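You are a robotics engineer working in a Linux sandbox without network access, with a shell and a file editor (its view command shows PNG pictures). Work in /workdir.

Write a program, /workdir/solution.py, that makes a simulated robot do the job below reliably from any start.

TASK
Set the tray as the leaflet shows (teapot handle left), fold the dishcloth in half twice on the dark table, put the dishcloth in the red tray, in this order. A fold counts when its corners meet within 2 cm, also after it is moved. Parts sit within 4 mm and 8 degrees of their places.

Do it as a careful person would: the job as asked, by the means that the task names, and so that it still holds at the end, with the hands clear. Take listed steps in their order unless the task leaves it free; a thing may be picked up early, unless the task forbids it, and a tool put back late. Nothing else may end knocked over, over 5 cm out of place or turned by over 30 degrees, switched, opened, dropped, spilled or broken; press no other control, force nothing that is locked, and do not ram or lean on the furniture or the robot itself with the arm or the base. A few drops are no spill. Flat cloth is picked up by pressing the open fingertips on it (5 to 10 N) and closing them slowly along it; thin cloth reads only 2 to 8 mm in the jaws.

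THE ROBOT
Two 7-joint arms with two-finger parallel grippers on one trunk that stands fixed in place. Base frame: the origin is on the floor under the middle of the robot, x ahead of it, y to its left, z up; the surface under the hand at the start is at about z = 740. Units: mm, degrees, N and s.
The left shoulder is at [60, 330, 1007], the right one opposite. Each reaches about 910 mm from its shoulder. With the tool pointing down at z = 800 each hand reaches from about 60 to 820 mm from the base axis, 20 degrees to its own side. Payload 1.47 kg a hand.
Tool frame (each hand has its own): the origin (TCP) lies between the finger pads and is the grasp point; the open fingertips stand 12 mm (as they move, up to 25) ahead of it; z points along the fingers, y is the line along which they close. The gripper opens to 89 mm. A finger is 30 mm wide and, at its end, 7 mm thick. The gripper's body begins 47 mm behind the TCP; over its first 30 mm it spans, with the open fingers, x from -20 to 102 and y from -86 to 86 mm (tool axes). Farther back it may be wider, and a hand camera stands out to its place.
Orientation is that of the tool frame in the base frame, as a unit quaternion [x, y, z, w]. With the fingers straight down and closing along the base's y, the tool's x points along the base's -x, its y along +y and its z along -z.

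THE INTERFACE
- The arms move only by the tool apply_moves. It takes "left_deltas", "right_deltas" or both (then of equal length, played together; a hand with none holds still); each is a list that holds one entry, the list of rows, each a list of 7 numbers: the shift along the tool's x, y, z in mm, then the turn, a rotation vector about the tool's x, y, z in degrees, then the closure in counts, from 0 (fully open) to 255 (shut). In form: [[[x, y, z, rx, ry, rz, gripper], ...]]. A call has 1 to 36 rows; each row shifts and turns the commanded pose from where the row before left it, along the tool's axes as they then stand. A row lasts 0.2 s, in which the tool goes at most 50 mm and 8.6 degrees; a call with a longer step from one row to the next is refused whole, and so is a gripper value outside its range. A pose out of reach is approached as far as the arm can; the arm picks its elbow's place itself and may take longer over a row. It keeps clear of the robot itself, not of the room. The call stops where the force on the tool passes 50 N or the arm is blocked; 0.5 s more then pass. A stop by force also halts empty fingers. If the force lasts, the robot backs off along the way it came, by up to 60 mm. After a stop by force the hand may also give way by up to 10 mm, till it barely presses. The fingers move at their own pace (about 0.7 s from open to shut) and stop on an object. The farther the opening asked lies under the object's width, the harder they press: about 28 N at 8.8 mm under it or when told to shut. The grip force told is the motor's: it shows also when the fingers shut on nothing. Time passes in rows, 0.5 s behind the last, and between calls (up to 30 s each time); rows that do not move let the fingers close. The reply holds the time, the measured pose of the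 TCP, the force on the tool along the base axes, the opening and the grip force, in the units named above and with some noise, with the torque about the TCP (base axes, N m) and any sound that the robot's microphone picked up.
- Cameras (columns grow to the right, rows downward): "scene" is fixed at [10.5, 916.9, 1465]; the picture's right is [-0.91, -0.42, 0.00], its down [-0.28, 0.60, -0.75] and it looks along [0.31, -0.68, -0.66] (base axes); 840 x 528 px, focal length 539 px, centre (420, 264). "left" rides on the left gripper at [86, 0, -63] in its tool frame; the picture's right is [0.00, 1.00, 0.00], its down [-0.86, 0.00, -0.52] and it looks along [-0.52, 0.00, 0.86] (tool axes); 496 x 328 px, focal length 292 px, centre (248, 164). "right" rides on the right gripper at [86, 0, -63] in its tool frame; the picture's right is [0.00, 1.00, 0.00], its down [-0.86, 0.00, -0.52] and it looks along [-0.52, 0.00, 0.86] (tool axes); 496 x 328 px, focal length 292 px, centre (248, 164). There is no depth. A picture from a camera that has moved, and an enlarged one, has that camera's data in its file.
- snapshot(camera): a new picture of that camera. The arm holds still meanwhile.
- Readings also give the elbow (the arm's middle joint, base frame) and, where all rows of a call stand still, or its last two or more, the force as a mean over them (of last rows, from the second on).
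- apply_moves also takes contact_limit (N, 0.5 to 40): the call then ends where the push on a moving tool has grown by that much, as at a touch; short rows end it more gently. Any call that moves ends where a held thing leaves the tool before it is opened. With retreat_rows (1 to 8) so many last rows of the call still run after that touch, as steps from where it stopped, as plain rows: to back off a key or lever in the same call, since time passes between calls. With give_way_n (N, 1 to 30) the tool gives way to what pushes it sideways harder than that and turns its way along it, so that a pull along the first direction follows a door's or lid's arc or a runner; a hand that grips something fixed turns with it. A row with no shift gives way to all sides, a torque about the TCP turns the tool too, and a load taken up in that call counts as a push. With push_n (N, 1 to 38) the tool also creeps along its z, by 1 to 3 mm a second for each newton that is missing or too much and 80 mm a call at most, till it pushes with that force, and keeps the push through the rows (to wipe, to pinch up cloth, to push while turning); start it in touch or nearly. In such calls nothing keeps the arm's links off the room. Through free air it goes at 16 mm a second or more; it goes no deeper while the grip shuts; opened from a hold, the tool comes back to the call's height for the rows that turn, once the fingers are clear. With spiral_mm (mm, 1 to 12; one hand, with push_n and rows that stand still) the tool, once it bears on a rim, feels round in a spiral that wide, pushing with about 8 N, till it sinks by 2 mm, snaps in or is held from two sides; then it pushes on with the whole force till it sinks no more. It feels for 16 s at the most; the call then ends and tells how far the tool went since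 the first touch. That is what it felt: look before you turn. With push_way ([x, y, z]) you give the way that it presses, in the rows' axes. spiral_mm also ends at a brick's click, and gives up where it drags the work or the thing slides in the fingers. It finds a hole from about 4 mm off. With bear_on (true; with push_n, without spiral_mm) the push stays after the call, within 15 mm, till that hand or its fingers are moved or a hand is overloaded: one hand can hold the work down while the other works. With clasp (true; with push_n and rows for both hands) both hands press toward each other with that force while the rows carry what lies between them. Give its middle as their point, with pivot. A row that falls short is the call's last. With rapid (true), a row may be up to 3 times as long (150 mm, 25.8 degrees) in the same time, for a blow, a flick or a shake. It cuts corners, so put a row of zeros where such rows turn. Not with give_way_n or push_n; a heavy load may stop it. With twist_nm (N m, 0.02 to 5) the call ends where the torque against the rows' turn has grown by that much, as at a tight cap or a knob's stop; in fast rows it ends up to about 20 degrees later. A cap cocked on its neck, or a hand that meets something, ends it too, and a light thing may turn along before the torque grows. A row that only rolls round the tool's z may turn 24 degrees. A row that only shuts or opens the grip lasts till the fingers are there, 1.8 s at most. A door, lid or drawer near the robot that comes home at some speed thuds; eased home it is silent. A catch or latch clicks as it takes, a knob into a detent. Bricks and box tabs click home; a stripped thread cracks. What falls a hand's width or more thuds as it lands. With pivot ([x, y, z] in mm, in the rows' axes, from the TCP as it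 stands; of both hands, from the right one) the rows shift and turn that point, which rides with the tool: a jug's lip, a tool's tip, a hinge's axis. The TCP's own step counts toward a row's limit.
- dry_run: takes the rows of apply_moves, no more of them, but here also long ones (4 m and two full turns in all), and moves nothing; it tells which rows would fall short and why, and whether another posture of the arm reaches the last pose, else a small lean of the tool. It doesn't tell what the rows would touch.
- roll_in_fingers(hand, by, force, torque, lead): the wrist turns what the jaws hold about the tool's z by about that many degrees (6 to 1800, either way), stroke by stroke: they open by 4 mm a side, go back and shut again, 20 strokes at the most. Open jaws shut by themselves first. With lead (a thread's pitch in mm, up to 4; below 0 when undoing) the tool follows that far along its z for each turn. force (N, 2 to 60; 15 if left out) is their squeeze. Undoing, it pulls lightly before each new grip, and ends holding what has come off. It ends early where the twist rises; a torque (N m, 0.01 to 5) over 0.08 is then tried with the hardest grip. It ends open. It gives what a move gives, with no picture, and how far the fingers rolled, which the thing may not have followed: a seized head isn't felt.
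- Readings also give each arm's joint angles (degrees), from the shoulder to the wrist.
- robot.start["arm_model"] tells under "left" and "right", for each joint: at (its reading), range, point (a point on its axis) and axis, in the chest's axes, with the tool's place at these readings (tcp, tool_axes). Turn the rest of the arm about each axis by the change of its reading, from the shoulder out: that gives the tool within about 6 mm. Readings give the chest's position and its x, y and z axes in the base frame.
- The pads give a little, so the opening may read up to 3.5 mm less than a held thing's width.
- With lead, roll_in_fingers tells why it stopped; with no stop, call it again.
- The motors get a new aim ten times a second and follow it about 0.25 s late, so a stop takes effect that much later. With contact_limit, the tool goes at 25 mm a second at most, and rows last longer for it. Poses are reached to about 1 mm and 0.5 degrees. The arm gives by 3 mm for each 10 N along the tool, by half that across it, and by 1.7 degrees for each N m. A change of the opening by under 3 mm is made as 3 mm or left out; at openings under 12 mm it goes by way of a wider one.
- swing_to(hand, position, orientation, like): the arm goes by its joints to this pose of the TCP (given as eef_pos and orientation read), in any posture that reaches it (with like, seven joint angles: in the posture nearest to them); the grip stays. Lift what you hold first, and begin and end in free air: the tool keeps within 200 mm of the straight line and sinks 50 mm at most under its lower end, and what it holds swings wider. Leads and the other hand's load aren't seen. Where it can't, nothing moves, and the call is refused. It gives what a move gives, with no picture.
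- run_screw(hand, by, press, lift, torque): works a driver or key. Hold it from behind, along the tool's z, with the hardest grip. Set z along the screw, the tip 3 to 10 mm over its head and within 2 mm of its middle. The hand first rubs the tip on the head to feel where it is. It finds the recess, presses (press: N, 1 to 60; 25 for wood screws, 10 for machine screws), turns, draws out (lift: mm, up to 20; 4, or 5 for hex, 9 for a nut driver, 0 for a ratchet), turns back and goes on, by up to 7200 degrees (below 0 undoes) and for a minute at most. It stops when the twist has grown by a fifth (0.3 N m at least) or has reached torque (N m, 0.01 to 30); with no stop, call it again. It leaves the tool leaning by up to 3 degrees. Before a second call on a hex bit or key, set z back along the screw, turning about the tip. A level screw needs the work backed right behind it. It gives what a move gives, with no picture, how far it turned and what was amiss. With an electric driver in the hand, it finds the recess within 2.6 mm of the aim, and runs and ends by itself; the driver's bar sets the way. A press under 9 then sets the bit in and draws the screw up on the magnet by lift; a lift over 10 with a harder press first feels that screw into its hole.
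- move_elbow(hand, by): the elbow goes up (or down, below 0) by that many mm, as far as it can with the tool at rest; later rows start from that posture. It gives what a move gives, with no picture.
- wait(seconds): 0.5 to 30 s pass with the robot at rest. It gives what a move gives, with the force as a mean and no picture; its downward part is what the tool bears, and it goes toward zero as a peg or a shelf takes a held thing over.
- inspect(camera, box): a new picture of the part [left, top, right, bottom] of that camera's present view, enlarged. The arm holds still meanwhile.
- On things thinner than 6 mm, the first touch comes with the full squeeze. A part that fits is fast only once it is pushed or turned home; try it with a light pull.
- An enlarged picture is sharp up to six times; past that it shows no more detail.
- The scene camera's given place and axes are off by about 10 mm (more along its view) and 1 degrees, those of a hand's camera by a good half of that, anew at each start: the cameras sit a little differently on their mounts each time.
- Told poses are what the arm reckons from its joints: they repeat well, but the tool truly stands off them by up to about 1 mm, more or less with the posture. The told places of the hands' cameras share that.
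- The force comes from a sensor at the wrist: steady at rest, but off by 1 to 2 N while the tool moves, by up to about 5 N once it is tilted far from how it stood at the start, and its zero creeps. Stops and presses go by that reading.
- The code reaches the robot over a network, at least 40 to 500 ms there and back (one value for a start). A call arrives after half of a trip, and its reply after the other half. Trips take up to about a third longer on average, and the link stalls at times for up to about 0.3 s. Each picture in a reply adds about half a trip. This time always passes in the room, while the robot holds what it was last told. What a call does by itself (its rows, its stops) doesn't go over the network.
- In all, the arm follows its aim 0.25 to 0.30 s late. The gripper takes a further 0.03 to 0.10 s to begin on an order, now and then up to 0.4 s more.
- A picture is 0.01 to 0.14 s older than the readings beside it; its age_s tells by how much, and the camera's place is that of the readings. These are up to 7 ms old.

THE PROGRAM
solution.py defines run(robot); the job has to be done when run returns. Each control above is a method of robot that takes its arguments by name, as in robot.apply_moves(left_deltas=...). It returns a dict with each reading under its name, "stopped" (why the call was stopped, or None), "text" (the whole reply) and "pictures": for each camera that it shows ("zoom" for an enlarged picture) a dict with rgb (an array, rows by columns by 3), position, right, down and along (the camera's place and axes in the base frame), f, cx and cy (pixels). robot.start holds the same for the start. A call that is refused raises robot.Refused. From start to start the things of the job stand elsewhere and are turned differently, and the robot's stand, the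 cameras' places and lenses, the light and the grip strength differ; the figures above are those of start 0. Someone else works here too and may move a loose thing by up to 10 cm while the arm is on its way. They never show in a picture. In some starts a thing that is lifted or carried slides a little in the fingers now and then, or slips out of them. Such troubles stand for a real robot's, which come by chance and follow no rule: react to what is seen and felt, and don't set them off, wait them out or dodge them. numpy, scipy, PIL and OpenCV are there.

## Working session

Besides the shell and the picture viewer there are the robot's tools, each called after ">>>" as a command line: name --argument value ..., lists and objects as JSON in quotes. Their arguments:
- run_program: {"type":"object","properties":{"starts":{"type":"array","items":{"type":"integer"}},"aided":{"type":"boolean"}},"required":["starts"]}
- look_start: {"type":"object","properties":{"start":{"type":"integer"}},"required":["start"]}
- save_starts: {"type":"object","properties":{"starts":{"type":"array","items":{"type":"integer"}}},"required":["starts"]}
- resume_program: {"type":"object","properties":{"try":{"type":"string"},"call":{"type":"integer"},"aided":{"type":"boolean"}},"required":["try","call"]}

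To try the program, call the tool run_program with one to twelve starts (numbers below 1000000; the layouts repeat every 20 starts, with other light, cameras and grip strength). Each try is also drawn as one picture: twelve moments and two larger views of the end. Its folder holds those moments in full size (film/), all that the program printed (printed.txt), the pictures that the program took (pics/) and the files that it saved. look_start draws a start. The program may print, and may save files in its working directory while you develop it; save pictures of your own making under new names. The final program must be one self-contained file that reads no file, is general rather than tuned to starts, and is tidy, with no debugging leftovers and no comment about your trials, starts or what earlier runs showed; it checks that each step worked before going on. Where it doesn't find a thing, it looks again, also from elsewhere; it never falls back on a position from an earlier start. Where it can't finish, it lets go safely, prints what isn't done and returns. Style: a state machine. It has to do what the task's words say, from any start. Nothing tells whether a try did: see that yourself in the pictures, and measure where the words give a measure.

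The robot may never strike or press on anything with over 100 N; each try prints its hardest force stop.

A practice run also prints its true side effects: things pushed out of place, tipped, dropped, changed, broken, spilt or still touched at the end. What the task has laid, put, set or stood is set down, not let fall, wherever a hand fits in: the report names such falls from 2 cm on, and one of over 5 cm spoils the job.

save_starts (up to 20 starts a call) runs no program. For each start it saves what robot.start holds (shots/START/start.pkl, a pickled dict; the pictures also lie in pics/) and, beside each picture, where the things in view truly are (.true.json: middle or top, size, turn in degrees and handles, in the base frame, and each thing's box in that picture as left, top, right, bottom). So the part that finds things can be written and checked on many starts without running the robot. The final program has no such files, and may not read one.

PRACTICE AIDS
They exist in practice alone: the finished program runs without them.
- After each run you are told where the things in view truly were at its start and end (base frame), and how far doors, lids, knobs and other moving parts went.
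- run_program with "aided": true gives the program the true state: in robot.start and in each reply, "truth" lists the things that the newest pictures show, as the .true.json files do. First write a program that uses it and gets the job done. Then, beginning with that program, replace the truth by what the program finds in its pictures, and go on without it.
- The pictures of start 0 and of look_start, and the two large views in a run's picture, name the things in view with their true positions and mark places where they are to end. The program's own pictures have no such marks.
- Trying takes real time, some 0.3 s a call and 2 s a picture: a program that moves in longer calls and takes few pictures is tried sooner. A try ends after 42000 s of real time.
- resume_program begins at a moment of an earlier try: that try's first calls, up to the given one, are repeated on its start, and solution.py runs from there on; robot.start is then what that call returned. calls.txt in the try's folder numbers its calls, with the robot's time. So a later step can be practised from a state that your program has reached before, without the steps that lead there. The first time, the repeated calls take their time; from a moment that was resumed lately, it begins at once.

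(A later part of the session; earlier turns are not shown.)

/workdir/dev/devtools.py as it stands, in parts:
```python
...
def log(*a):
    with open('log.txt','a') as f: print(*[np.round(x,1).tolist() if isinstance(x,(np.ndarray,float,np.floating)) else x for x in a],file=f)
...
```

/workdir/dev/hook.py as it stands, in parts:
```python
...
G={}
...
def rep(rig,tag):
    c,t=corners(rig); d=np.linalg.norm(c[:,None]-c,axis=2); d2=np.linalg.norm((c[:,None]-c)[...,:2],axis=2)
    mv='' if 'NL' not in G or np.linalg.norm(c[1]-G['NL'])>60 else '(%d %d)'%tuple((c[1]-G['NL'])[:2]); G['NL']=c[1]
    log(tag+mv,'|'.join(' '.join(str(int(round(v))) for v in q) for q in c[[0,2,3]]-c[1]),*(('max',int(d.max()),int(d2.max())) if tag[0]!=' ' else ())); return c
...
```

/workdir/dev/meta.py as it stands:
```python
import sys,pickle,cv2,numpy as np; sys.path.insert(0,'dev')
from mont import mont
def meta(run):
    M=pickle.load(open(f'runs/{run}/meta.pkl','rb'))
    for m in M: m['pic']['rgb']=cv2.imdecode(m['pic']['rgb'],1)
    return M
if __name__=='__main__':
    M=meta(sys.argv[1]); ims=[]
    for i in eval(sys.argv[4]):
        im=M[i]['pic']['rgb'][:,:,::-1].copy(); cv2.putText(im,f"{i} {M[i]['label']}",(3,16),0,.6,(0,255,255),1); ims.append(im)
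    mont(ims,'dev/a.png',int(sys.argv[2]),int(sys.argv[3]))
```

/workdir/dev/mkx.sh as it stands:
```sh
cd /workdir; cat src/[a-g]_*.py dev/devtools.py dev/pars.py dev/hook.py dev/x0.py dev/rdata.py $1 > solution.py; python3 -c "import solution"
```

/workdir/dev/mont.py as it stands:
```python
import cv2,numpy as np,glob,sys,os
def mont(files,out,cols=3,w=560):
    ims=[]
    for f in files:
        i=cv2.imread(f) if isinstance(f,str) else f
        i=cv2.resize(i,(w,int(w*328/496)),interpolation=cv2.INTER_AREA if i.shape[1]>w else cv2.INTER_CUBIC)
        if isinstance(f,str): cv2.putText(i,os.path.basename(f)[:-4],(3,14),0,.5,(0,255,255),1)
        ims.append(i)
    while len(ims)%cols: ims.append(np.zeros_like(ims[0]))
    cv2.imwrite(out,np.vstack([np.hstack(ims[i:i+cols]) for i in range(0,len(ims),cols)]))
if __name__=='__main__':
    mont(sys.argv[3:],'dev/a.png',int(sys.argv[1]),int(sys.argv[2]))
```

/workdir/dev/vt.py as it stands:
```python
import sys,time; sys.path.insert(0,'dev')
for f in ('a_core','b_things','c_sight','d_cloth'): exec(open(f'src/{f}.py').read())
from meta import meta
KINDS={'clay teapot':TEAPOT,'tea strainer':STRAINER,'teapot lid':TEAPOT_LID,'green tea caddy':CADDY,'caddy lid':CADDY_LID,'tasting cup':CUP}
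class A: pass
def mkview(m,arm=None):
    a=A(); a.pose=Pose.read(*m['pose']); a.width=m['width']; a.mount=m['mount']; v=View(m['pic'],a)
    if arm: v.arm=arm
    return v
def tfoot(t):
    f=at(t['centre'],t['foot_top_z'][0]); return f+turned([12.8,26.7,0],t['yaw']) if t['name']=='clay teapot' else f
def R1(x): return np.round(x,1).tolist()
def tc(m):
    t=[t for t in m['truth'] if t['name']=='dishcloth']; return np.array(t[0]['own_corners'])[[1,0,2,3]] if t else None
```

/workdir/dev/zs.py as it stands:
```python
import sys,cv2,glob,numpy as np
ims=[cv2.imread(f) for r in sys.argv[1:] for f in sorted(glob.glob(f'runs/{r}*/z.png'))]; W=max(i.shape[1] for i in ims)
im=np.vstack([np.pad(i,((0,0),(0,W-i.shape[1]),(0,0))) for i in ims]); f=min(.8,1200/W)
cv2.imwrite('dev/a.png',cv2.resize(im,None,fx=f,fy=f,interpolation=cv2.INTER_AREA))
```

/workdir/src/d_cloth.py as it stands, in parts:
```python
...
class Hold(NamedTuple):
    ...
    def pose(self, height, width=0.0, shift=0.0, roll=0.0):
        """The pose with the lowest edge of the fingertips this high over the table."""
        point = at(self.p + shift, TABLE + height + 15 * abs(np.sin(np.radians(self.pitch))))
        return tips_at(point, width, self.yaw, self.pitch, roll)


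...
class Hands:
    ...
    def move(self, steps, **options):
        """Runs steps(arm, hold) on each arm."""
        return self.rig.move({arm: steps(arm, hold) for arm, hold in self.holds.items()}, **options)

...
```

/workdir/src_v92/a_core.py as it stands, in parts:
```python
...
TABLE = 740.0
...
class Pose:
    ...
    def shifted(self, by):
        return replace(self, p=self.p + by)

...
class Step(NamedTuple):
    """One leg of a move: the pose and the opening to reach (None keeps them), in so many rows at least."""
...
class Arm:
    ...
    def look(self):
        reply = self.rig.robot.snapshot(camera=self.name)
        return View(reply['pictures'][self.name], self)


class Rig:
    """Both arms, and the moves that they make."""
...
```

```bash
cd /workdir; cat dev/hook.py dev/mk.sh dev/xx.sh dev/ts.sh dev/x2.py; sh dev/ts.sh 101
```

```text
KINDS={'clay teapot':TEAPOT,'tea strainer':STRAINER,'teapot lid':TEAPOT_LID,'green tea caddy':CADDY,'caddy lid':CADDY_LID,'tasting cup':CUP}
G={}
def tfoot(t):
    f=at(t['centre'],t['foot_top_z'][0]); return f+turned([12.8,26.7,0],t['yaw']) if t['name']=='clay teapot' else f
def terr(rig,part):
    T=[t for t in rig.truth or [] if KINDS.get(t['name']) is part.kind]
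    if not T: return None
    t=min(T,key=lambda t:apart(tfoot(t),part.foot)); return np.round(part.foot-tfoot(t),1).tolist()+([round(wrap(part.turn-t['yaw']+90))] if part.kind is TEAPOT else [])+[t.get('tilt')]
def corners(rig):
    rig.reply=rig.robot.wait(seconds=.5)
    t=[t for t in rig.reply['truth'] if t['name']=='dishcloth'] or [t for t in rig.truth if t['name']=='dishcloth']
    return np.array(t[0]['own_corners'])[[1,0,2,3]],t[0]
def rep(rig,tag):
    c,t=corners(rig); d=np.linalg.norm(c[:,None]-c,axis=2); d2=np.linalg.norm((c[:,None]-c)[...,:2],axis=2)
    mv='' if 'NL' not in G or np.linalg.norm(c[1]-G['NL'])>60 else '(%d %d)'%tuple((c[1]-G['NL'])[:2]); G['NL']=c[1]
    log(tag+mv,'|'.join(' '.join(str(int(round(v))) for v in q) for q in c[[0,2,3]]-c[1]),*(('max',int(d.max()),int(d2.max())) if tag[0]!=' ' else ())); return c
ZS=[]
def shot(view,c,half,label):
    p=Plan(view,c,half,half/120); im=np.ascontiguousarray((p.rgb*(.4+.6*p.seen[...,None]))[::-1,::-1,::-1][:240,:240]).astype(np.uint8)
    cv2.putText(im,label,(3,18),0,.6,(0,255,255),2); ZS.append(im); cv2.imwrite('z.png',np.hstack(ZS))
LAST={}
_look2=Arm.look
def look2(self,label=''):
    import inspect as I
    LAST[self.name]=v=_look2(self,label or I.stack()[1].function); return v
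Arm.look=look2
_fc=corner_slide
CS=[]
def corner_slide(view,near,x,y):
    c=_fc(view,near,x,y); CS.append(c); return c
_cs=cloth_share
def cloth_share(view,*a):
    c=_cs(view,*a); log(' w',view.arm.width,view.arm.rig.right.width,'sh',int(100*c)); return c
_gb=EdgeGrip.give_back
def gb(self):
    log(' BAD',self.rig.left.width,self.rig.right.width); self.rig.left.look('bad'); self.rig.right.look('bad'); _gb(self)
EdgeGrip.give_back=gb
NOTE=rep
RV=[]
def REVIEW(part,fits,ring):
    RV.append((min(f.support for f in fits),apart(np.mean([f.foot for f in fits],0),ring),apart(fits[0].foot,fits[-1].foot)))
_mv2=Rig.move; PUTS=[]
def move2(self,paths,*a,**k):
    s=_mv2(self,paths,*a,**k)
    if k.get('contact_limit')==5: PUTS.append(round(self.left.pose.p[2]-paths[self.left][0].p[2]-16))
    if G.get('state')=='smooth':
        G['n']+=1
        if G['n']==7: rep(self,' SP')
    return s
Rig.move=move2
def after(job,n):
    table=job.table; rig=job.rig if hasattr(job,'rig') else job.arm.rig; L,R=rig.left,rig.right
    if n=='grip': G['f0']=job.held.foot
    if n=='carry':
        e=terr(rig,job.held.now())
        if e and (np.linalg.norm(e[:3])>2.8 or e[-1]>2) or (G['f0']!=job.held.foot).any(): log('slide',job.part.kind.name,len(META),job.held.foot-G['f0'],'err',e)
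    if n=='check':
        e=terr(rig,replace(job.part,foot=at(min((table.tray.ring(k) for k in range(6)),key=lambda r:apart(r,job.part.foot)),job.part.foot[2]),turn=90))
        if e and (np.linalg.norm(e[:3])>2.8 or e[-1]>1): log('off',job.part.kind.name,e)
    if n=='review': log('TEA',int(rig.reply['time_s']))
    if n=='check_double': c,_=corners(rig); G['NL']=c[1]; log('e1',(c[:2]-c[2:]).astype(int)[:,:2].ravel().tolist(),job.sheet.size.round())
    
    if n=='turn_over':
        k=np.array(CS[-16:]); log(' cr',*k[1::4,1].round(),'/',*k[3::4,1].round()); rep(rig,' down')
    if n in('check_stack','check_in_tray'):
        c=rep(rig,n[-5:].upper()); s=job.sheet; log(' sz',*s.size.round(),'st',*job.stagger()[:2].round(),'' if job.is_neat() else 'UNNEAT'); shot(LAST['right'],s.centre,125,n[-5:])
def hook(cls,n):
    import functools,traceback
    f=getattr(cls,n)
    @functools.wraps(f)
    def g(job):
        G['state']=n; G['n']=0; rig=job.rig if hasattr(job,'rig') else job.arm.rig
        if n=='survey' and CLOTH_ONLY:
            t=job.table; t.leaflet=np.vstack([t.leaflet,[[t.tray.centre[0]-150,t.tray.centre[1]-60,130,815]]]); rig.left.go_to_rest(); job.todo=[]; return job.then
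        try: r=f(job)
        except Trouble as e:
            log('TROUBLE',n,str(e)[:90],int(rig.reply['time_s']),'pic',len(META),rig.left.width,rig.right.width,(job.part and terr(rig,job.part)) if cls is TraySetting else job.sheet and job.sheet.size)
            if cls is ClothFolding and job.sheet:
                shot(LAST['right'],job.sheet.centre,200,n)
                if n in('check_stack','check_in_tray'): after(job,n)
            raise
        except Exception: log(traceback.format_exc()[-700:]); raise
        try: after(job,n)
        except Exception: log('HOOK',traceback.format_exc()[-400:])
        return r
    setattr(cls,n,g)
import inspect as _I
for cls in (TraySetting,ClothFolding):
    for n,f in list(vars(cls).items()):
        if _I.isfunction(f) and len(_I.signature(f).parameters)==1 and 'return self.' in _I.getsource(f) and n not in('is_neat','seat','stagger'): hook(cls,n)
_run=run
def run(robot):
    par=PARS[int(robot.start['pictures']['scene']['position'][0]*10)%len(PARS)]; globals().update(par)
    if len(PARS)>1: log('PAR',*par.values())
    try: _run(robot)
    except Exception: pass
    finally: dump()
cd /workdir; cat src/[a-g]_*.py dev/devtools.py dev/pars.py dev/hook.py > solution.py; python3 -c "import solution"
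cd /workdir; cp dev/rd$1.py dev/rdata.py; (cat dev/x2.py; echo "def exp(rig):"; echo "    job=job_of(rig); L,R=rig.left,rig.right; $2") > dev/x1.py; sh dev/mkx.sh dev/x1.py
for d in /workdir/runs/$1_start*; do printf -- "--- ${d##*start}"; cut -c1-700 $d/log.txt | tr -d ',' | sed 's/-0\.0 /0 /g; s/\.0\b//g' | awk '/^ /{printf "%s",$0;next}{printf "\n%s",$0}END{print ""}' | tr -s ' '; done
def jaws(R,ws,F,keep=0*X,hold=2):
    w0=max(R.asked,4)
    R.move(*[Step(R.pose.shifted(Z*(fingertip(max(w,4))-fingertip(w0))-keep*(max(w,4)-w0)/2),w) for w in ws],hold=hold,push_n=F,bear_on=True)
def gather(job,h,op,F,z0,keep=0*X):
    R=job.right; job.travel(R,h.pose(50,op),op); R.move(h.pose(z0,op),pace=8,hold=1); R.move(Step(rows=6),push_n=F,bear_on=True)
    jaws(R,[*np.linspace(op,14,int((op-14)/6)+2)[1:],0],F,keep); log(' w',R.width)
def spread(job,op,F,keep=0*X):
    R=job.right; R.move(Step(rows=6),push_n=F,bear_on=True); rep(job.rig,' on'); jaws(R,np.linspace(12,op,int((op-12)/6)+2),F,keep); R.move(R.pose.shifted(Z*50),pace=10,hold=1)
def nip(job,mv=None,op=36,F=4,z0=12,dx=20,dy=26):
    rig=job.rig; R=rig.right; c,_=corners(rig); h=Hold(c[2]+[dx,-dy,0],180); mv=at(c[[0,1,3]].mean(0)-c[2],0) if mv is None else mv; log('nip',mv[:2].round()); gather(job,h,op,F,z0+8)
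    R.move(h.pose(z0+20),h.pose(z0+20,0,mv),h.pose(z0+4,0,mv),pace=6,hold=1); spread(job,op,2,-Y); rep(rig,'NIP'); top(rig,'n')
def shove(job,dx,to=0,F=2,n=2):
    rig=job.rig; R=rig.right; c,_=corners(rig); y0=c[:,1].max()+22; y1=c[1,1]+8+to
    h=Hold(at((c[1,0]+dx,y0),TABLE),180); job.travel(R,h.pose(45),0); R.move(h.pose(4),pace=10,hold=1); R.move(h.pose(-5),pace=1,contact_limit=2)
    p=R.pose
    for k in range(1,n+1): R.move(p.shifted(Y*(y1-y0)*k/n),pace=4,hold=1); rep(rig,' s')
    R.move(R.pose.shifted([0,8,3]),R.pose.shifted([0,12,40]),pace=10,hold=1); rep(rig,'SHOVE')
def e1(rig,tag):
    c,_=corners(rig); mv='' if 'FL' not in G else '(%d %d)'%tuple((c[3]-G['FL'])[:2]); G['FL']=c[3]; log(tag+mv,(c[:2]-c[2:]).round().astype(int).ravel().tolist()); return c
def drag(job,holds,by,F=4,z0=10,w=0):
    H=Hands(job.rig,holds)
    for a,h in holds.items():
        if apart(a.pose.p,h.p)>60: job.travel(a,h.pose(45,w),w)
    H.move(lambda a,h:[Step(h.pose(40,w),w),h.pose(z0,w)],pace=12,hold=1); H.press(F,6)
    H.move(lambda a,h:[a.pose.shifted(by)],pace=3,hold=1,push_n=F,bear_on=True); (G.get('r') or rep)(job.rig,' on'); H.rise(35)
def dress1(job,dx,by,F):
    rig=job.rig; G['r']=e1; c,_=corners(rig)
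    drag(job,{rig.right:Hold(c[0]+[dx,30,0],90),rig.left:Hold(c[1]+[dx,-30,0],90)},X*by,F); e1(rig,'D %d %d %d'%(dx,by,F))
def held(job):
    rig=job.rig
    for a in (rig.left,rig.right): a.asked=0
    job.hands=Hands(rig,{a:Hold(at(a.pose.p,TABLE),a.pose.yaw) for a in (rig.right,rig.left)}); return job.hands
def lay1(job,k=1.15):
    rig=job.rig; hands=held(job); red=job.table.red_tray; length=job.sheet.size[0]/2-27; c,_=corners(rig); log('mid',[round((c[i,0]+c[i+2,0])/2-a.pose.p[0]) for i,a in enumerate(hands.holds)],rig.right.width,rig.left.width)
    half = apart(*(hold.p for hold in hands.holds.values())) / 2
    x = min(red.centre[0] - 85, job.LEFT_REACH[0]) + 140
    y = max(red.hull()[:, 1].max() + 44, job.LEFT_REACH[1]) + job.sheet.size[1] / 2
    hands.holds = {job.right: Hold(at((x, y - half), TABLE), 90), job.left: Hold(at((x, y + half), TABLE), 90)}
    run = X * (k * length + 25)
    hands.must(lambda arm, hold: [arm.pose.raised_to(hold.pose(length + 15).p[2]), hold.pose(length + 15, 0, -run)], pace=25, hold=4); c=e1(rig,'hang'); log(' z',c[:,2]-TABLE,c[:,0]-x+run[0])
    hands.must(lambda arm, hold: [hold.pose(length - 15, 0, X * 40 - run)],pace=18); e1(rig,'a')
    hands.must(lambda arm, hold: [hold.pose((length - 5)/2, 0, (X * 40 - run)/2)],pace=18); c=e1(rig,'b'); log(' x',c[:,0]-x)
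    hands.must(lambda arm, hold: [hold.pose(10)],pace=18,hold=1); c=e1(rig,'laid'); log(' x',c[:,0]-x)
    return hands
def rel1(job):
    hands=job.hands; rig=job.rig
    hands.move(lambda arm, hold: [Step(width=25), Step(rows=2)]); e1(rig,'open'); rig.left.look(); rig.right.look()
    hands.move(lambda arm, hold: [arm.pose.shifted([25, 0, 12]), arm.pose.shifted([30, 0, 50])], pace=15); e1(rig,'rel'); rig.left.look(); rig.right.look()
def pinch1(job,dx):
    H=held(job)
    for a in H.holds: a.asked=46
    H.shift(X*dx); H.pinch(46)
def rel1(job):
    hands=job.hands; rig=job.rig
    hands.move(lambda arm, hold: [Step(width=25), Step(rows=2),arm.pose.shifted([25, 0, 12]), arm.pose.shifted([30, 0, 80])], pace=15); e1(rig,'rel')
def lay1(job,path):
    rig=job.rig; hands=held(job); red=job.table.red_tray; length=job.sheet.size[0]/2-27
    half = apart(*(hold.p for hold in hands.holds.values())) / 2
    x = min(red.centre[0] - 85, job.LEFT_REACH[0]) + 140
    y = max(red.hull()[:, 1].max() + 44, job.LEFT_REACH[1]) + job.sheet.size[1] / 2
    hands.holds = {job.right: Hold(at((x, y - half), TABLE), 90), job.left: Hold(at((x, y + half), TABLE), 90)}
    hands.must(lambda arm, hold: [arm.pose.raised_to(hold.pose(length + 15).p[2]), hold.pose(length + 15, 0, -191*X)], pace=25, hold=4)
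    for d,h in path: hands.must(lambda arm, hold: [hold.pose(h, 0, X*d)],pace=18); c=e1(rig,' %d'%h)
    log(' x',c[:,0]-x)
def side(rig,label):
    R=rig.right; c,_=corners(rig); p=at(c[1]+[0,-65,0],TABLE+5); q=camera_at(p,150,0,-32)
    R.move(R.pose.raised_to(max(R.pose.p[2],TABLE+120)),*[Step(u,89) for u in R.route(R.pose.raised_to(TABLE+120),q.raised_to(TABLE+120))],q,hold=2)
    v=R.look(); u=v.project(p).astype(int); im=np.ascontiguousarray(v.rgb[max(u[1]-90,0):,:,::-1][:130]).astype(np.uint8)
    cv2.putText(im,label,(3,18),0,.6,(0,255,255),2); SS.append(im); cv2.imwrite('s.png',np.vstack(SS)); R.move(R.pose.raised_to(TABLE+120))
def scene(rig,label):
    c,t=corners(rig); p=rig.robot.snapshot(camera='scene')['pictures']['scene']; q=(np.array(t['centre'])-p['position'])@np.array([p['right'],p['down'],p['along']]).T; u=q[:2]/q[2]*p['f']+[p['cx'],p['cy']]
    im=np.asarray(rig.robot.inspect(camera='scene',box=[int(v) for v in (u[0]-70,u[1]-44,u[0]+70,u[1]+44)])['pictures']['zoom']['rgb'],np.uint8)[:,:,::-1]; cv2.imwrite(label+'.png',im)
def side(rig,label):
    L=rig.left; c,_=corners(rig); p=at(c[1]+[-45,-65,0],TABLE+22)
    L.move(L.pose.raised_to(max(L.pose.p[2],TABLE+130)),*[Step(u,89) for u in L.route(L.pose.raised_to(TABLE+180),tips_at(p+Z*100,89,0,-15))],tips_at(p,89,0,-15),hold=2)
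    v=L.look(); u=v.project(c[1]).astype(int); im=np.ascontiguousarray(v.rgb[max(u[1]-100,0):,:,::-1][:130]).astype(np.uint8)
    cv2.putText(im,label,(3,18),0,.6,(0,255,255),2); SS.append(im); cv2.imwrite('s.png',np.vstack(SS)); L.move(L.pose.shifted(Z*130),L.pose.shifted([60,200,180]))
def topple(job,s,dx=25,d0=22,d1=2,F=5):
    rig=job.rig; R=rig.right; cr=s.ends(s.ends(s.centre,s.x)[0]+s.x*dx,s.y)[0]; h=Hold(cr,s.turn+180)
    job.travel(R,h.pose(45,0,s.y*d0),0); R.move(h.pose(22,0,s.y*d0),pace=10,hold=1); R.move(Step(rows=8),push_n=F,bear_on=True); rep(rig,' on'); log(' z',R.pose.p[2]-TABLE-24.8)
    R.move(R.pose.shifted(s.y*(d1-d0)),pace=3,hold=1,push_n=F,bear_on=True); rep(rig,' sl'); R.move(R.pose.shifted(Z*45),pace=10,hold=1); rep(rig,'TOP')
def held2(job):
    rig=job.rig; L,R=rig.left,rig.right
    for a in (L,R): a.asked=0
    job.hands=Hands(rig,{a:Hold(at(a.pose.to_base([0,0,24.8]),TABLE),a.pose.yaw,a.pose.pitch) for a in (R,L)}); rep(rig,' down'); return job.hands,way(L.pose.yaw+90)
def sweep1(hands,y):
    hands.move(lambda arm, hold: [Step(hold.pose(15, w, y * (w - 4) / 2), w) for w in (14, 24, 35, 46)], pace=12, hold=2); rep(hands.rig,' op'); [a.look() for a in hands.holds]
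    hands.move(lambda arm, hold: [hold.pose(11, 46, y * 21), hold.pose(11, 46, y * 36), Step(hold.pose(13, 24, y * 50), 24, 5)], pace=6, hold=1); rep(hands.rig,' sw1'); [a.look() for a in hands.holds]
def pinspread(hands,y,back=30,op=70,rise=7,F=5):
    rig=hands.rig
    roll={a:float(np.sign(way(h.yaw+90)@y)*np.degrees(rise/op)) for a,h in hands.holds.items()}
    hands.move(lambda a,h:[a.pose.shifted(Z*37),Step(h.pose(50,0,-y*back,roll[a]),0)],pace=25,hold=1); rep(rig,' up'); [a.look() for a in hands.holds]
    hands.move(lambda a,h:[h.pose(10,0,-y*back,roll[a])],pace=10,hold=1); hands.press(F,5)
    hands.move(lambda a,h:[Step(a.pose.shifted(a.pose.axes[:,2]*(fingertip(0)-fingertip(w))+(y+Z*rise/op)*w/2),w) for w in np.linspace(14,op,9)],hold=2,push_n=F,bear_on=True); rep(rig,' spr'); [a.look() for a in hands.holds]
    hands.rise(40,12); rep(rig,'SP')
--- 155
TEA 339
e1 [-8 3 -10 6] [174 282] w 6.5 11.5 sh 0 cr -22 -12 -7 -6 / -8 0 4 10 down(0 6) 0 -51 15|6 -51 11|11 -5 -2 SP(1 0) -4 -7 12|0 -17 13|10 -5 -2
STACK(0 -1) -3 -5 6|1 -14 5|10 -4 -2 max 15 14 sz 175 139 st -3 10 
_TRAY -1 -7 7|4 -15 7|8 -6 -2 max 17 15 sz 171 138 st -2 13 
--- 162
TEA 349
e1 [-11 7 -11 8] [180 289] BAD 3.3 3
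TROUBLE take_edge the fingers did not get both plies of the dishcloth 475 pic 70 70.3 69.9 [179.6 288.7]
e1 [-9 -2 -15 3] [182 279] w 11.5 3.7 sh 5 cr -4 6 8 10 / -4 -2 4 8 down(7 -3) 12 -72 16|21 -75 7|14 -3 -1 SP(8 24) 17 21 4|9 -8 15|15 -5 -1
STACK(2 0) 17 21 4|8 -8 15|14 -5 -1 max 32 30 sz 177 159 st 11 23 UNNEAT
_TRAY 11 29 -1|5 -5 4|13 -1 -2 max 34 34 sz 174 163 st 8 31 UNNEAT
--- 163
TROUBLE carry a move did not get through (stopped in row 20 (left hand): the held thing left the tool; t 99 pic 17 48 88.8 [-0.3 -0.2 0 0]
TEA 376
e1 [-2 2 -11 4] [176 282] w 5.2 12.8 sh 0 cr -12 -7 -4 -2 / -7 -2 5 6 down(0 2) 6 -50 20|8 -50 15|14 -2 -1 SP(-3 -1) 5 -7 13|5 -12 12|14 -2 -1
STACK(1 -1) 4 -4 10|5 -11 9|13 -2 -1 max 15 13 sz 176 141 st -2 6 
_TRAY 4 -4 8|3 -13 8|11 -5 -2 max 15 13 sz 172 138 st -1 9 
--- 167
slide caddy 28 [0 0 3.7] err [0.2 1 0.3 1]
TEA 324
e1 [2 1 -8 2] [180 287] w 6.8 3.5 sh 0 cr -16 -2 -1 -1 / 0 0 1 4 down(8 7) 9 -51 16|7 -51 13|8 -4 -2 SP(-6 -4) 10 6 13|5 -10 15|9 -3 -1
STACK(4 0) 11 10 8|6 -7 10|9 -2 -1 max 17 17 sz 180 150 st 4 15 
_TRAY 8 16 6|1 -20 7|7 -1 -2 max 36 36 sz 176 159 st 9 3 
--- 168
TEA 288
e1 [-5 2 -9 4] [176 283] w 6.5 4.7 sh 0 cr -14 -9 -6 -3 / -6 0 -2 -0 down(-4 1) 9 -52 22|13 -52 13|10 -3 -1 SP(1 0) 14 -2 13|12 -16 14|10 -3 -1
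STACK(0 -1) 15 3 5|12 -12 4|11 -3 -1 max 17 16 sz 175 142 st -10 12 
_TRAY 9 0 8|0 -28 7|13 -4 -1 max 29 29 sz 172 146 st 2 24 UNNEAT
--- 169
TEA 304
e1 [-6 3 -10 4] [177 285] w 5.9 3.6 sh 0 cr -6 -1 0 0 / -1 -1 9 11 down(3 -4) 5 -51 18|14 -51 12|10 -3 -2 SP(0 -1) 8 3 14|14 -11 14|10 -3 -1
STACK(0 0) 8 6 9|14 -8 5|10 -4 -1 max 16 16 sz 177 147 st -4 15 
_TRAY 10 0 3|11 -13 3|7 -8 -2 max 17 17 sz 173 143 st -7 12 
--- 170
TEA 329
e1 [-3 27 21 27] [186 307]
TROUBLE take_edge the dishcloth is not where it was 420 pic 69 53.3 53.6 [186.5 306.8]
e1 [-3 27 21 27] [186 306]
TROUBLE take_edge the dishcloth is not where it was 467 pic 75 53.6 53.6 [186.2 306]
e1 [-3 27 21 27] [187 307]
TROUBLE take_edge the dishcloth is not where it was 516 pic 81 54.1 54.1 [187 306.8]
e1 [-3 27 21 27] [187 306]
TROUBLE take_edge the dishcloth is not where it was 564 pic 87 53.6 53.6 [186.5 306.1]
e1 [-3 27 21 27] [187 307]
TROUBLE take_edge the dishcloth is not where it was 609 pic 93 53.6 52.8 [186.9 306.9]
e1 [-3 27 21 27] [186 307]
TROUBLE take_edge the dishcloth is not where it was 657 pic 99 53.6 53.6 [186.2 306.8]
e1 [-3 27 21 27] [186 306]
TROUBLE take_edge the dishcloth is not where it was 704 pic 105 53.6 53.6 [186.2 306]
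--- 171
TEA 283
e1 [-8 2 -12 4] [177 283] w 6.5 4 sh 0 cr -4 -2 4 4 / -1 -2 4 6 down(9 -3) 1 -63 16|13 -63 12|12 -2 -2 SP(-6 0) 19 16 10|27 0 18|12 -2 -1
STACK 80 -19 11|79 -44 13|11 -5 -2 max 91 90 sz 186 121 st -35 27 UNNEAT
_TRAY 73 25 5|70 6 4|12 8 -6 max 77 77 sz 217 163 st -20 6 UNNEAT
```

```bash
cd /workdir; cat dev/mkr.py dev/mkx.sh dev/x0.py dev/devtools.py dev/pars.py; for r in 167 168 171 170; do grep wait runs/101_start$r/calls.txt | cut -c1-60 | tr '\n' ';'; echo; done; python3 dev/zs.py 101
```

```text
# embeds what a resumed cloth job needs, keyed by the right camera's focal length
exec(open('dev/vt.py').read())
import pickle,os
D={}
for r in sys.argv[1:]:
    M=meta(r.replace('_','_start')); i=[k for k,m in enumerate(M) if m['label'].startswith('confirm') and m['arm']=='right'][0]-1
    s=find_sheet(mkview(M[i]),tc(M[i]).mean(0)); T={t['name']:t for m in M for t in m['truth']}
    D[r]=dict(mount={m['arm']:m['mount'].tolist() for m in M},edge=s.edge.tolist(),sq=s.squares.round(2).tolist(),tray=T['bamboo tea tray']['centre'],leaf=[(t['centre'],t['yaw']+90) for m in M for t in m['truth'] if 'leaflet' in t['name']][0])
open('dev/rdata.py','w').write('RD='+repr(D[r])+'''
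def job_of(rig):
    rig.right.look(); d=RD; t=Table(); t.tray=Tray(at(d['tray'],TABLE)); t.leaflet=Leaflet(at(d['leaf'][0],TABLE)-way(d['leaf'][1])*97,d['leaf'][1]); t.parts=[Part(p.kind,at(t.tray.ring(p.ring),TRAY_FLOOR+p.seat),90,True) for p in LEAFLET]
    t.red_tray=RedTray(t.tray.centre+[-85,-625,0],0); job=ClothFolding(rig,t,None)
    for a in (rig.left,rig.right): a.mount=np.array(d['mount'][a.name]); a.calibrated=True
    job.flat=Sheet(np.array(d['edge']),np.array(d['sq']),True); job.sheet=Sheet(np.array(d['edge']),np.array(d['sq']),True); job.sheet.centre=at(corners(rig)[1]['centre'],TABLE); job.folds=1
    return job
def go(state,until=None):
    job=state.__self__; n=0
    while state and state.__name__!=until and n<3:
        try: state=state()
        except Trouble as e: state=e.remedy or job.recover; n+=1
def top(rig,label):
    R=rig.right; c,t=corners(rig); t=at(t['centre'],749); R.move(R.pose.raised_to(max(R.pose.p[2],840)),Step(R.vantage(t,300,180),89),hold=2); v=R.look(); shot(v,t,125,label); return find_sheet(v,t,749)
''')
cd /workdir; cat src/[a-g]_*.py dev/devtools.py dev/pars.py dev/hook.py dev/x0.py dev/rdata.py $1 > solution.py; python3 -c "import solution"
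SS=[]
def side(rig,label):
    L=rig.left; c,_=corners(rig); p=at(c[1]+[-75,-60,0],TABLE+22)
    L.move(L.pose.raised_to(max(L.pose.p[2],TABLE+90)),Step(tips_at(p+Z*70,89,0,-20),89),tips_at(p,89,0,-20),hold=2)
    v=L.look(); u=v.project(c[1]).astype(int); im=np.ascontiguousarray(v.rgb[max(u[1]-110,0):,:,::-1][:140]).astype(np.uint8)
    cv2.putText(im,label,(3,18),0,.6,(0,255,255),2); SS.append(im); cv2.imwrite('s.png',np.vstack(SS)); L.move(L.pose.shifted(Z*60))
def run(robot):
    import traceback
    rig=Rig(robot); rig.truth=[]
    for a in (rig.left,rig.right): a.asked=a.width
    try: exp(rig)
    except Exception: log(traceback.format_exc())
    finally: dump()


import pickle
META=[]
def log(*a):
    with open('log.txt','a') as f: print(*[np.round(x,1).tolist() if isinstance(x,(np.ndarray,float,np.floating)) else x for x in a],file=f)
TRUTH={}
_look=Arm.look
def look(self,label=''):
    r=self.rig.robot.snapshot(camera=self.name); p=dict(r['pictures'][self.name]); v=View(p,self)
    p['rgb']=cv2.imencode('.png',np.asarray(p['rgb'],np.uint8))[1]
    import inspect as I
    META.append(dict(label=label or I.stack()[1].function,pic=p,truth=r.get('truth'),pose=(self.reading('eef_pos'),self.reading('orientation')),width=self.width,arm=self.name,mount=self.mount.copy(),t=r.get('time_s')))
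    self.rig.truth=r.get('truth')
    return v
Arm.look=look
def dump(): pickle.dump(META,open('meta.pkl','wb'))
_move=Rig.move
def move(self,paths,*a,**k):
    s=_move(self,paths,*a,**k)
    if s and 'left the tool' not in s and ('contact_limit' not in k or 'short' in s): log('STOP',self.reply['time_s'],s[:120],[(m.name,m.pose.p.round().tolist(),np.round(m.reading('joint angles')).tolist()) for m in paths],[l[:150] for l in self.reply['text'].split('\n') if 'reach' in l])
    for l in self.reply['text'].split('\n'):
        if 'sound' in l.lower() or 'thud' in l or 'click' in l: log('SOUND',self.reply['time_s'],l[:100])
    return s
Rig.move=move
CLOTH_ONLY=False
PARS=[{}]
215 408.6 s wait;243 447.9 s wait;251 464.4 s wait;261 487.5 s wait;285 547.6 s wait;
213 359.7 s wait;240 392.2 s wait;248 407.7 s wait;258 435.0 s wait;282 493.6 s wait;
209 359.2 s wait;239 399.3 s wait;247 415.4 s wait;259 441.2 s wait;285 501.2 s wait;
210 412.1 s wait;229 456.3 s wait;248 505.4 s wait;267 553.5 s wait;286 599.4 s wait;305 646.5 s wait;324 692.9 s wait;
```

View /workdir/dev/a.png

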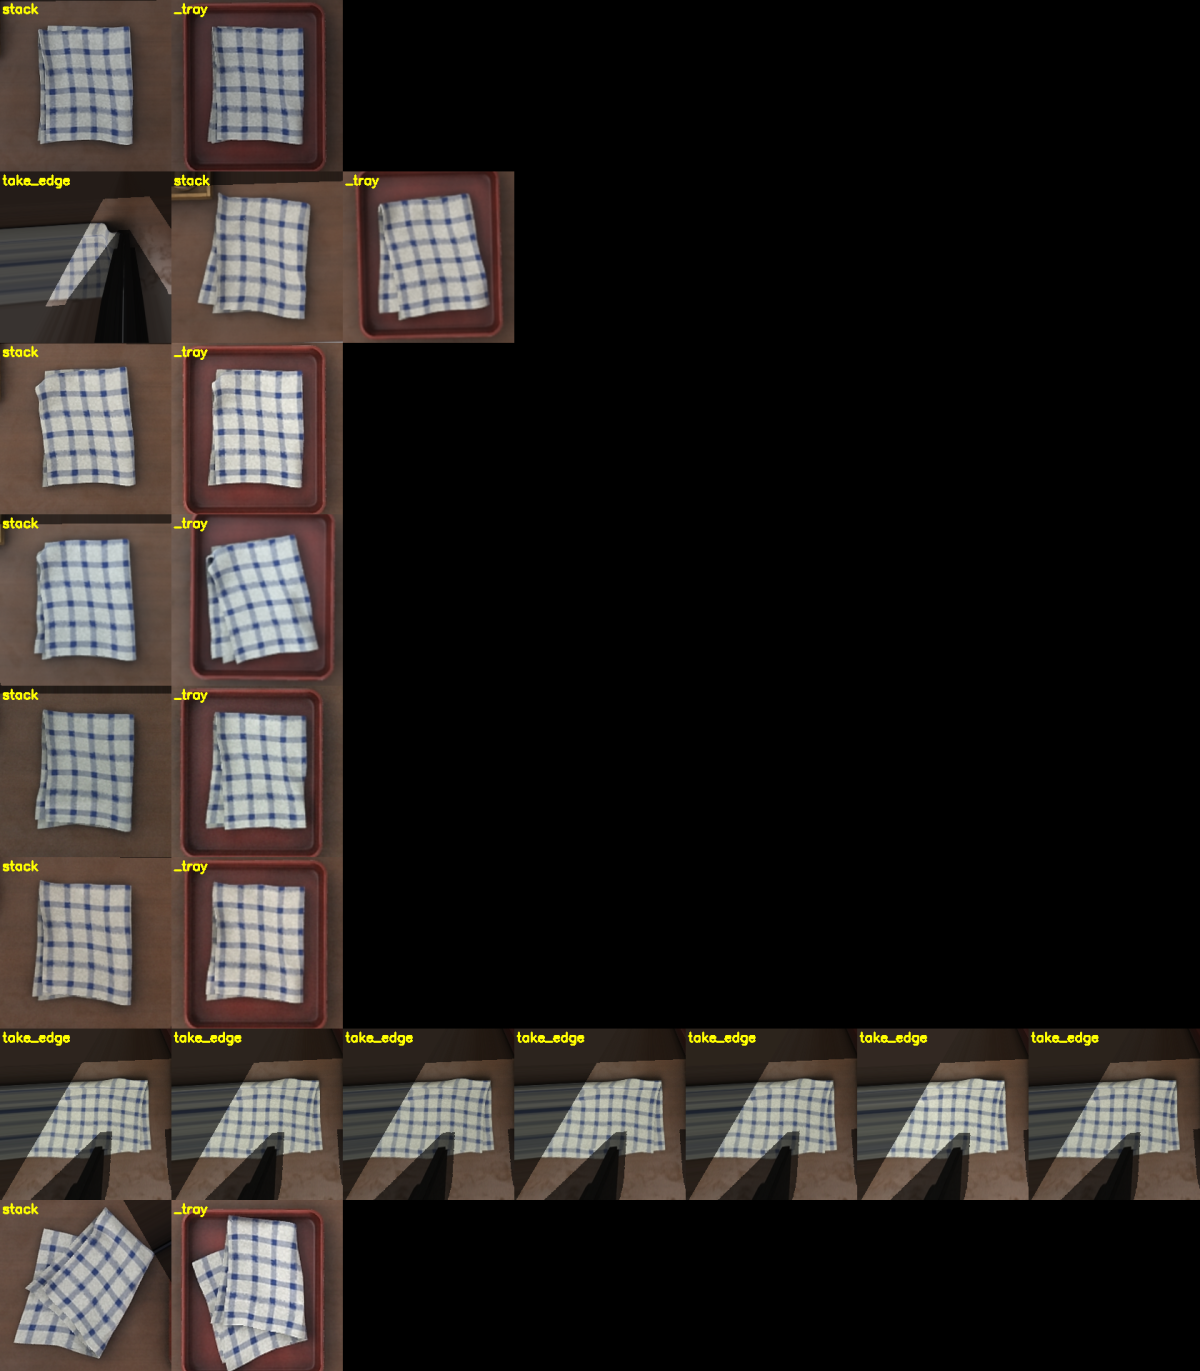

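```bash
cd /workdir; for r in 167 168 171 170 162; do python3 dev/mkr.py 101_$r; cp dev/rdata.py dev/rd$r.py; done
cat >> dev/x2.py <<'E'
def trace(rig,look=()):
    f=Rig.move
    def g(self,paths,*a,**k):
        s=f(self,paths,*a,**k)
        if min(a.pose.p[2] for a in paths)<TABLE+110:
            rep(self,' %s%d'%(G['state'][:2],min(a.pose.p[2] for a in paths)-TABLE-25)); [a.look(G['state']) for a in look]
        return s
    Rig.move=g
E
sh dev/xx.sh 167 "job.measure(job.sheet.centre,330,9); trace(rig,[R]); go(job.take_stack)"
```

```text
(no output)
```

>>> resume_program --try "101_start167" --call 261 --aided true

```text
start 167: the program ran to its end; ended at 568 s after 50 calls; force stops 0; side effects: none; picture: runs/102_start167/film.png
truly, at the start (base frame, mm): clay teapot middle [389.0, 343.0, 772.0], turned -6.0 degrees; tea strainer middle [338.0, 209.0, 758.0], turned 98.0 degrees; teapot lid middle [331.0, 126.0, 756.0], turned 94.0 degrees; green tea caddy middle [435.0, 198.0, 775.0], turned 83.0 degrees; caddy lid middle [452.0, 122.0, 750.0], turned 83.0 degrees; tasting cup middle [645.0, 488.0, 765.0], turned 62.0 degrees; tasting cup middle [624.0, 588.0, 765.0], turned 146.0 degrees; tasting cup middle [429.0, 483.0, 765.0], turned -67.0 degrees; tasting cup middle [451.0, 575.0, 765.0], turned -150.0 degrees; dishcloth middle [532.0, -87.0, 741.0], its own corners [[365.0, 66.0, 741.0], [349.0, -206.0, 741.0], [691.0, -233.0, 741.0], [707.0, 41.0, 742.0]], 100% lying open; dark table top [630.0, 50.0, 740.0], turned -90.0 degrees; towel basket top [500.0, -350.0, 745.0], turned -90.0 degrees; bamboo tea tray middle [585.0, 275.0, 748.0], turned -90.0 degrees; red tray middle [500.0, -350.0, 755.0], turned -90.0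 degrees
truly, at the end (base frame, mm): clay teapot middle [630.0, 322.0, 780.0], turned -177.0 degrees; teapot lid middle [619.0, 294.0, 823.0], turned -165.0 degrees; green tea caddy middle [625.0, 186.0, 783.0], turned 63.0 degrees; caddy lid middle [625.0, 186.0, 814.0], turned 84.0 degrees; tasting cup middle [533.0, 244.0, 773.0], turned -98.0 degrees; tasting cup middle [534.0, 371.0, 773.0], turned -114.0 degrees; tasting cup middle [532.0, 179.0, 773.0], turned -99.0 degrees; tasting cup middle [533.0, 308.0, 773.0], turned -50.0 degrees; dishcloth middle [497.0, -348.0, 750.0], its own corners [[405.0, -296.0, 748.0], [415.0, -278.0, 755.0], [410.0, -300.0, 752.0], [413.0, -297.0, 746.0]], 29% lying open; dark table top [630.0, 50.0, 740.0], turned -90.0 degrees; towel basket top [500.0, -350.0, 745.0], turned -90.0 degrees; bamboo tea tray middle [585.0, 275.0, 748.0], turned -90.0 degrees; red tray middle [500.0, -350.0, 755.0], turned -90.0 degrees
```

```bash
cd /workdir; sh dev/ts.sh 102; sh dev/xx.sh 168 "job.measure(job.sheet.centre,330,9); trace(rig,[R]); go(job.take_stack)"
```

```text
--- 167 ta15 11 10 8|6 -7 10|9 -2 -1 ta8(0 0) 11 10 8|6 -7 10|9 -2 -1 ta0(0 7) 9 10 7|4 -7 9|8 -3 -1 la41 9 17 8|6 -3 7|8 -1 -2 la13(-2 -8) 10 16 8|5 -6 5|9 -1 -2 la83(1 0) 9 17 8|4 -5 5|8 -1 -2 kn48(0 0) 9 17 8|4 -5 5|8 -1 -2 kn16(0 0) 9 17 8|4 -5 5|8 -1 -2 kn8(0 0) 9 17 5|5 -5 2|8 -1 -1 kn8(1 0) 10 18 5|5 -4 3|8 -2 -1 kn66(-1 0) 10 18 7|5 -4 4|8 -1 -2
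_TRAY(0 0) 10 18 7|5 -4 4|8 -1 -2 max 22 22 sz 177 154 st 5 19 
```

>>> resume_program --try "101_start168" --call 258 --aided true

```text
start 168: the program ran to its end; ended at 511 s after 50 calls; force stops 0; side effects: none; picture: runs/103_start168/film.png
truly, at the start (base frame, mm): clay teapot middle [324.0, 327.0, 772.0], turned -3.0 degrees; tea strainer middle [302.0, 192.0, 758.0], turned 75.0 degrees; teapot lid middle [299.0, 106.0, 756.0], turned 96.0 degrees; green tea caddy middle [401.0, 210.0, 775.0], turned 91.0 degrees; caddy lid middle [417.0, 93.0, 750.0], turned -84.0 degrees; tasting cup middle [323.0, 465.0, 765.0], turned 72.0 degrees; tasting cup middle [492.0, 542.0, 765.0], turned -27.0 degrees; tasting cup middle [629.0, 555.0, 765.0], turned 134.0 degrees; tasting cup middle [429.0, 456.0, 765.0], turned -8.0 degrees; dishcloth middle [425.0, -88.0, 741.0], its own corners [[251.0, 57.0, 741.0], [248.0, -217.0, 741.0], [591.0, -227.0, 741.0], [594.0, 47.0, 742.0]], 100% lying open; dark table top [580.0, 50.0, 740.0], turned -90.0 degrees; towel basket top [450.0, -350.0, 745.0], turned -90.0 degrees; bamboo tea tray middle [535.0, 275.0, 748.0], turned -90.0 degrees; tea tray leaflet middle [762.0, 263.0, 873.0], turned -84.0 degrees
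truly, at the end (base frame, mm): clay teapot middle [581.0, 321.0, 780.0], turned 179.0 degrees; teapot lid middle [569.0, 296.0, 823.0], turned 135.0 degrees; green tea caddy middle [575.0, 188.0, 783.0], turned 71.0 degrees; caddy lid middle [575.0, 188.0, 814.0], turned -114.0 degrees; tasting cup middle [482.0, 244.0, 773.0], turned -77.0 degrees; tasting cup middle [482.0, 308.0, 773.0], turned 73.0 degrees; tasting cup middle [483.0, 372.0, 773.0], turned 145.0 degrees; tasting cup middle [483.0, 180.0, 773.0], turned -48.0 degrees; dishcloth middle [458.0, -350.0, 749.0], its own corners [[379.0, -273.0, 748.0], [386.0, -274.0, 754.0], [386.0, -288.0, 754.0], [388.0, -277.0, 746.0]], 28% lying open; dark table top [580.0, 50.0, 740.0], turned -90.0 degrees; towel basket top [450.0, -350.0, 745.0], turned -90.0 degrees; bamboo tea tray middle [535.0, 275.0, 748.0], turned -90.0 degrees; red tray middle [450.0, -350.0, 755.0], turned -90.0 degrees; tea tray leaflet middle [762.0, 263.0, 873.0], turned -84.0 degrees
```

```bash
cd /workdir; sh dev/ts.sh 103; cat dev/cmp.py dev/lab.py
```

```text
--- 168 ta16 15 3 5|12 -12 4|11 -3 -1 ta8(0 0) 15 3 5|12 -12 4|11 -3 -1 ta1(3 11) 13 1 7|9 -14 5|10 -4 -1 la41 10 -2 8|7 -15 8|9 -4 -2 la17(3 -11) 9 -2 8|6 -16 8|9 -4 -2 la80(-1 0) 10 -1 8|7 -16 9|10 -4 -2 kn49(0 0) 10 -1 8|7 -16 9|10 -4 -2 kn17(0 0) 10 -1 8|7 -16 9|10 -4 -2 kn8(1 1) 10 -1 4|6 -16 3|9 -5 0 kn8(-1 -1) 8 0 1|8 -15 2|10 -4 -1 kn67(0 0) 7 -1 6|7 -15 6|9 -4 -2
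_TRAY(0 0) 7 -1 6|7 -15 6|9 -4 -2 max 17 16 sz 173 141 st -4 14 
import sys; sys.path.insert(0,'dev')
from meta import *
ims=[]
for a in sys.argv[3:]:
    r,ii=a.split(':'); M=meta(r.replace('_','_start'))
    for i in eval('['+ii+']'):
        im=M[i]['pic']['rgb'][:,:,::-1].copy(); cv2.putText(im,f"{r} {i} {M[i]['label']}",(3,16),0,.6,(0,255,255),1); ims.append(im)
mont(ims,'dev/a.png',int(sys.argv[1]),int(sys.argv[2]))
import sys; sys.path.insert(0,'dev')
from meta import *
# lab.py cols width label arm index runs...
ims=[]
for r in sys.argv[6:]:
    M=[(k,m) for k,m in enumerate(meta(r.replace('_','_start'))) if m['label'].startswith(sys.argv[3]) and m['arm'][0] in sys.argv[4]]
    for i in eval('['+sys.argv[5]+']'):
        k,m=M[i]; im=m['pic']['rgb'][:,:,::-1].copy(); cv2.putText(im,f"{r} {k}",(3,18),0,.7,(0,255,255),2); ims.append(im)
mont(ims,'dev/a.png',int(sys.argv[1]),int(sys.argv[2]))
```

```bash
cd /workdir; python3 - <<'E'
import sys; sys.path.insert(0,'dev')
from meta import *
import numpy as np
for r in ('101_start167','101_start168'):
    M=meta(r)
    for k,m in list(enumerate(M))[-9:]:
        t=[t for t in m['truth'] if t['name']=='dishcloth']
        if t:
            c=np.array(t[0]['own_corners'])[[1,0,2,3]]; print(r,k,m['label'],c[1],(c[[0,2,3]]-c[1]).round().astype(int).tolist())
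E
sed -n '264,280p' runs/101_start168/calls.txt | cut -c1-200
```

```text
101_start167 75 turn_over [332.  86. 743.] [[8, -61, 49], [7, -61, 46], [8, -4, -2]]
101_start167 76 turn_over [332.  86. 743.] [[8, -61, 49], [7, -61, 46], [8, -4, -2]]
101_start167 77 look_at [330.  82. 742.] [[11, 10, 8], [6, -7, 10], [9, -2, -1]]
101_start167 78 look_at [330.  82. 742.] [[11, 10, 8], [6, -7, 10], [9, -2, -1]]
101_start167 79 confirm_unmoved [330.  82. 742.] [[11, 10, 8], [6, -7, 10], [9, -2, -1]]
101_start167 80 look_at [ 397. -294.  748.] [[8, 15, 7], [1, -20, 6], [8, -2, -2]]
101_start167 81 look_at [ 397. -294.  748.] [[8, 15, 7], [1, -20, 6], [8, -2, -2]]
101_start167 82 look_at [ 398. -294.  748.] [[8, 16, 6], [1, -20, 7], [7, -1, -2]]
101_start167 83 look_at [ 398. -294.  748.] [[8, 16, 6], [1, -20, 7], [7, -1, -2]]
101_start168 76 turn_over [318.  68. 742.] [[9, -62, 55], [13, -62, 47], [11, -3, -1]]
101_start168 77 turn_over [318.  68. 742.] [[9, -62, 55], [13, -62, 47], [11, -3, -1]]
101_start168 78 look_at [319.  67. 742.] [[15, 3, 5], [12, -12, 4], [11, -3, -1]]
101_start168 79 look_at [319.  67. 742.] [[15, 3, 5], [12, -12, 4], [11, -3, -1]]
101_start168 80 confirm_unmoved [319.  67. 742.] [[15, 3, 5], [12, -12, 4], [11, -3, -1]]
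101_start168 81 look_at [ 367. -283.  747.] [[9, -1, 9], [1, -29, 8], [13, -5, -1]]
101_start168 82 look_at [ 367. -283.  747.] [[9, -1, 9], [1, -29, 8], [13, -5, -1]]
101_start168 83 look_at [ 369. -283.  747.] [[9, 0, 8], [0, -28, 7], [13, -4, -1]]
101_start168 84 look_at [ 369. -283.  747.] [[9, 0, 8], [0, -28, 7], [13, -4, -1]]
264 447.7 s apply_moves
265 450.9 s apply_moves
266 458.5 s apply_moves
267 460.7 s apply_moves
268 464.3 s apply_moves
269 466.7 s apply_moves
270 466.8 s snapshot
271 469.3 s apply_moves
272 469.4 s snapshot
273 474.9 s apply_moves
274 476.8 s apply_moves
275 479.4 s apply_moves
276 482.8 s apply_moves
277 484.3 s apply_moves
278 489.1 s apply_moves
279 489.2 s snapshot
280 491.8 s apply_moves
```

```bash
cd /workdir; python3 - <<'E'
import sys; sys.path.insert(0,'dev')
from meta import *
for r in ('102_start167','103_start168'): print([(k,m['label'][:6],m['width']) for k,m in enumerate(meta(r))][4:11])
E
python3 dev/cmp.py 3 480 102_167:6,7,8 103_168:6,7,8
```

```text
[(4, 'take_s', 34.0), (5, 'take_s', 34.0), (6, 'take_s', 2.7), (7, 'lay_in', 1.9), (8, 'lay_in', 1.9), (9, 'lay_in', 24.8), (10, 'look_a', 88.3)]
[(4, 'take_s', 33.5), (5, 'take_s', 33.5), (6, 'take_s', 2.9), (7, 'lay_in', 2.1), (8, 'lay_in', 2.1), (9, 'lay_in', 24.7), (10, 'look_a', 88.4)]
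```

View /workdir/dev/a.png

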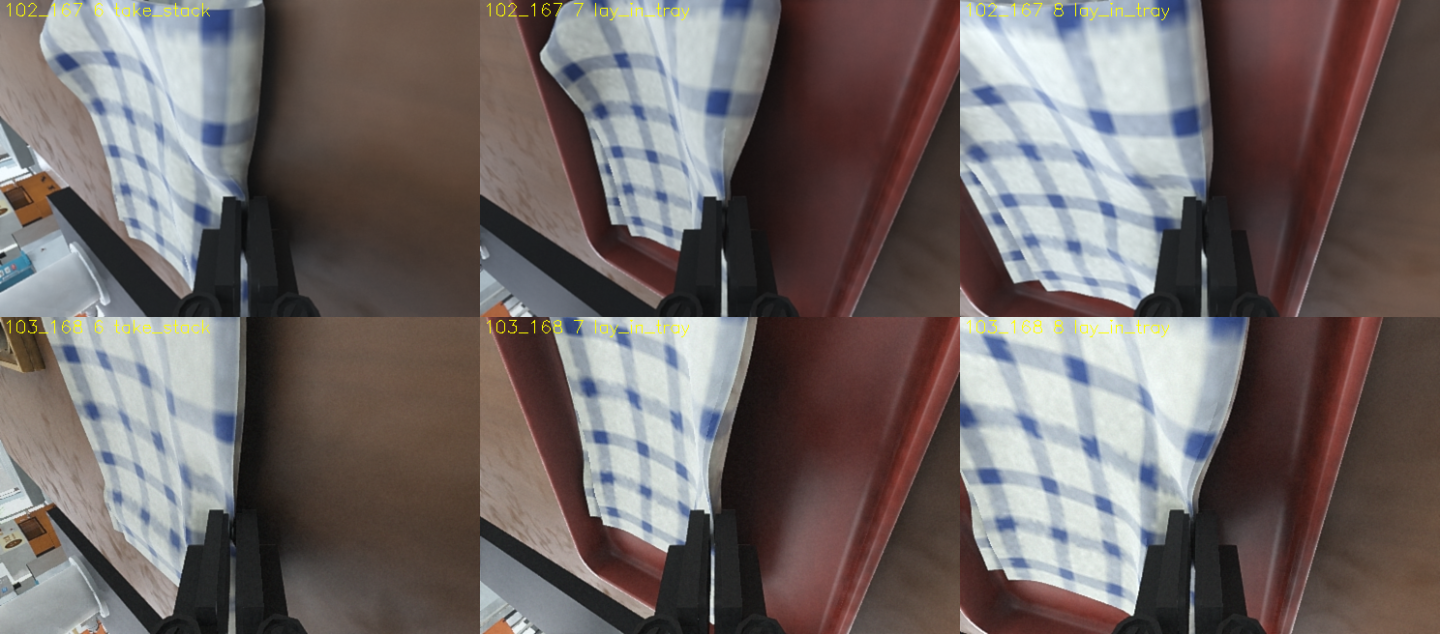

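```bash
cd /workdir; sed -n '262,273p' runs/101_start167/calls.txt | cut -c1-200 | tr '\n' ';'
cat >> dev/x2.py <<'E'
def rel3(job):
    rig=job.rig; R=rig.right; R.asked=0; rep(rig,'HELD'); log(' w',R.width,R.pose.p); R.look(); p=R.pose
    R.move(Step(p.shifted([0,10,2.7]),25,3)); rep(rig,' op'); R.look()
    for k in ([0,-3,28],[0,-8,50],[0,-13,68]): R.move(p.shifted(k),pace=6); rep(rig,' up'); R.look()
E
sh dev/xx.sh 168 "rel3(job)"
```

```text
262 491.3 s apply_moves;263 491.5 s snapshot;264 495.9 s apply_moves;265 496.1 s snapshot;266 498.4 s apply_moves;267 501.0 s apply_moves;268 504.3 s apply_moves;269 512.3 s apply_moves;270 514.2 s apply_moves;271 518.3 s apply_moves;272 520.9 s apply_moves;273 521.1 s snapshot;
```

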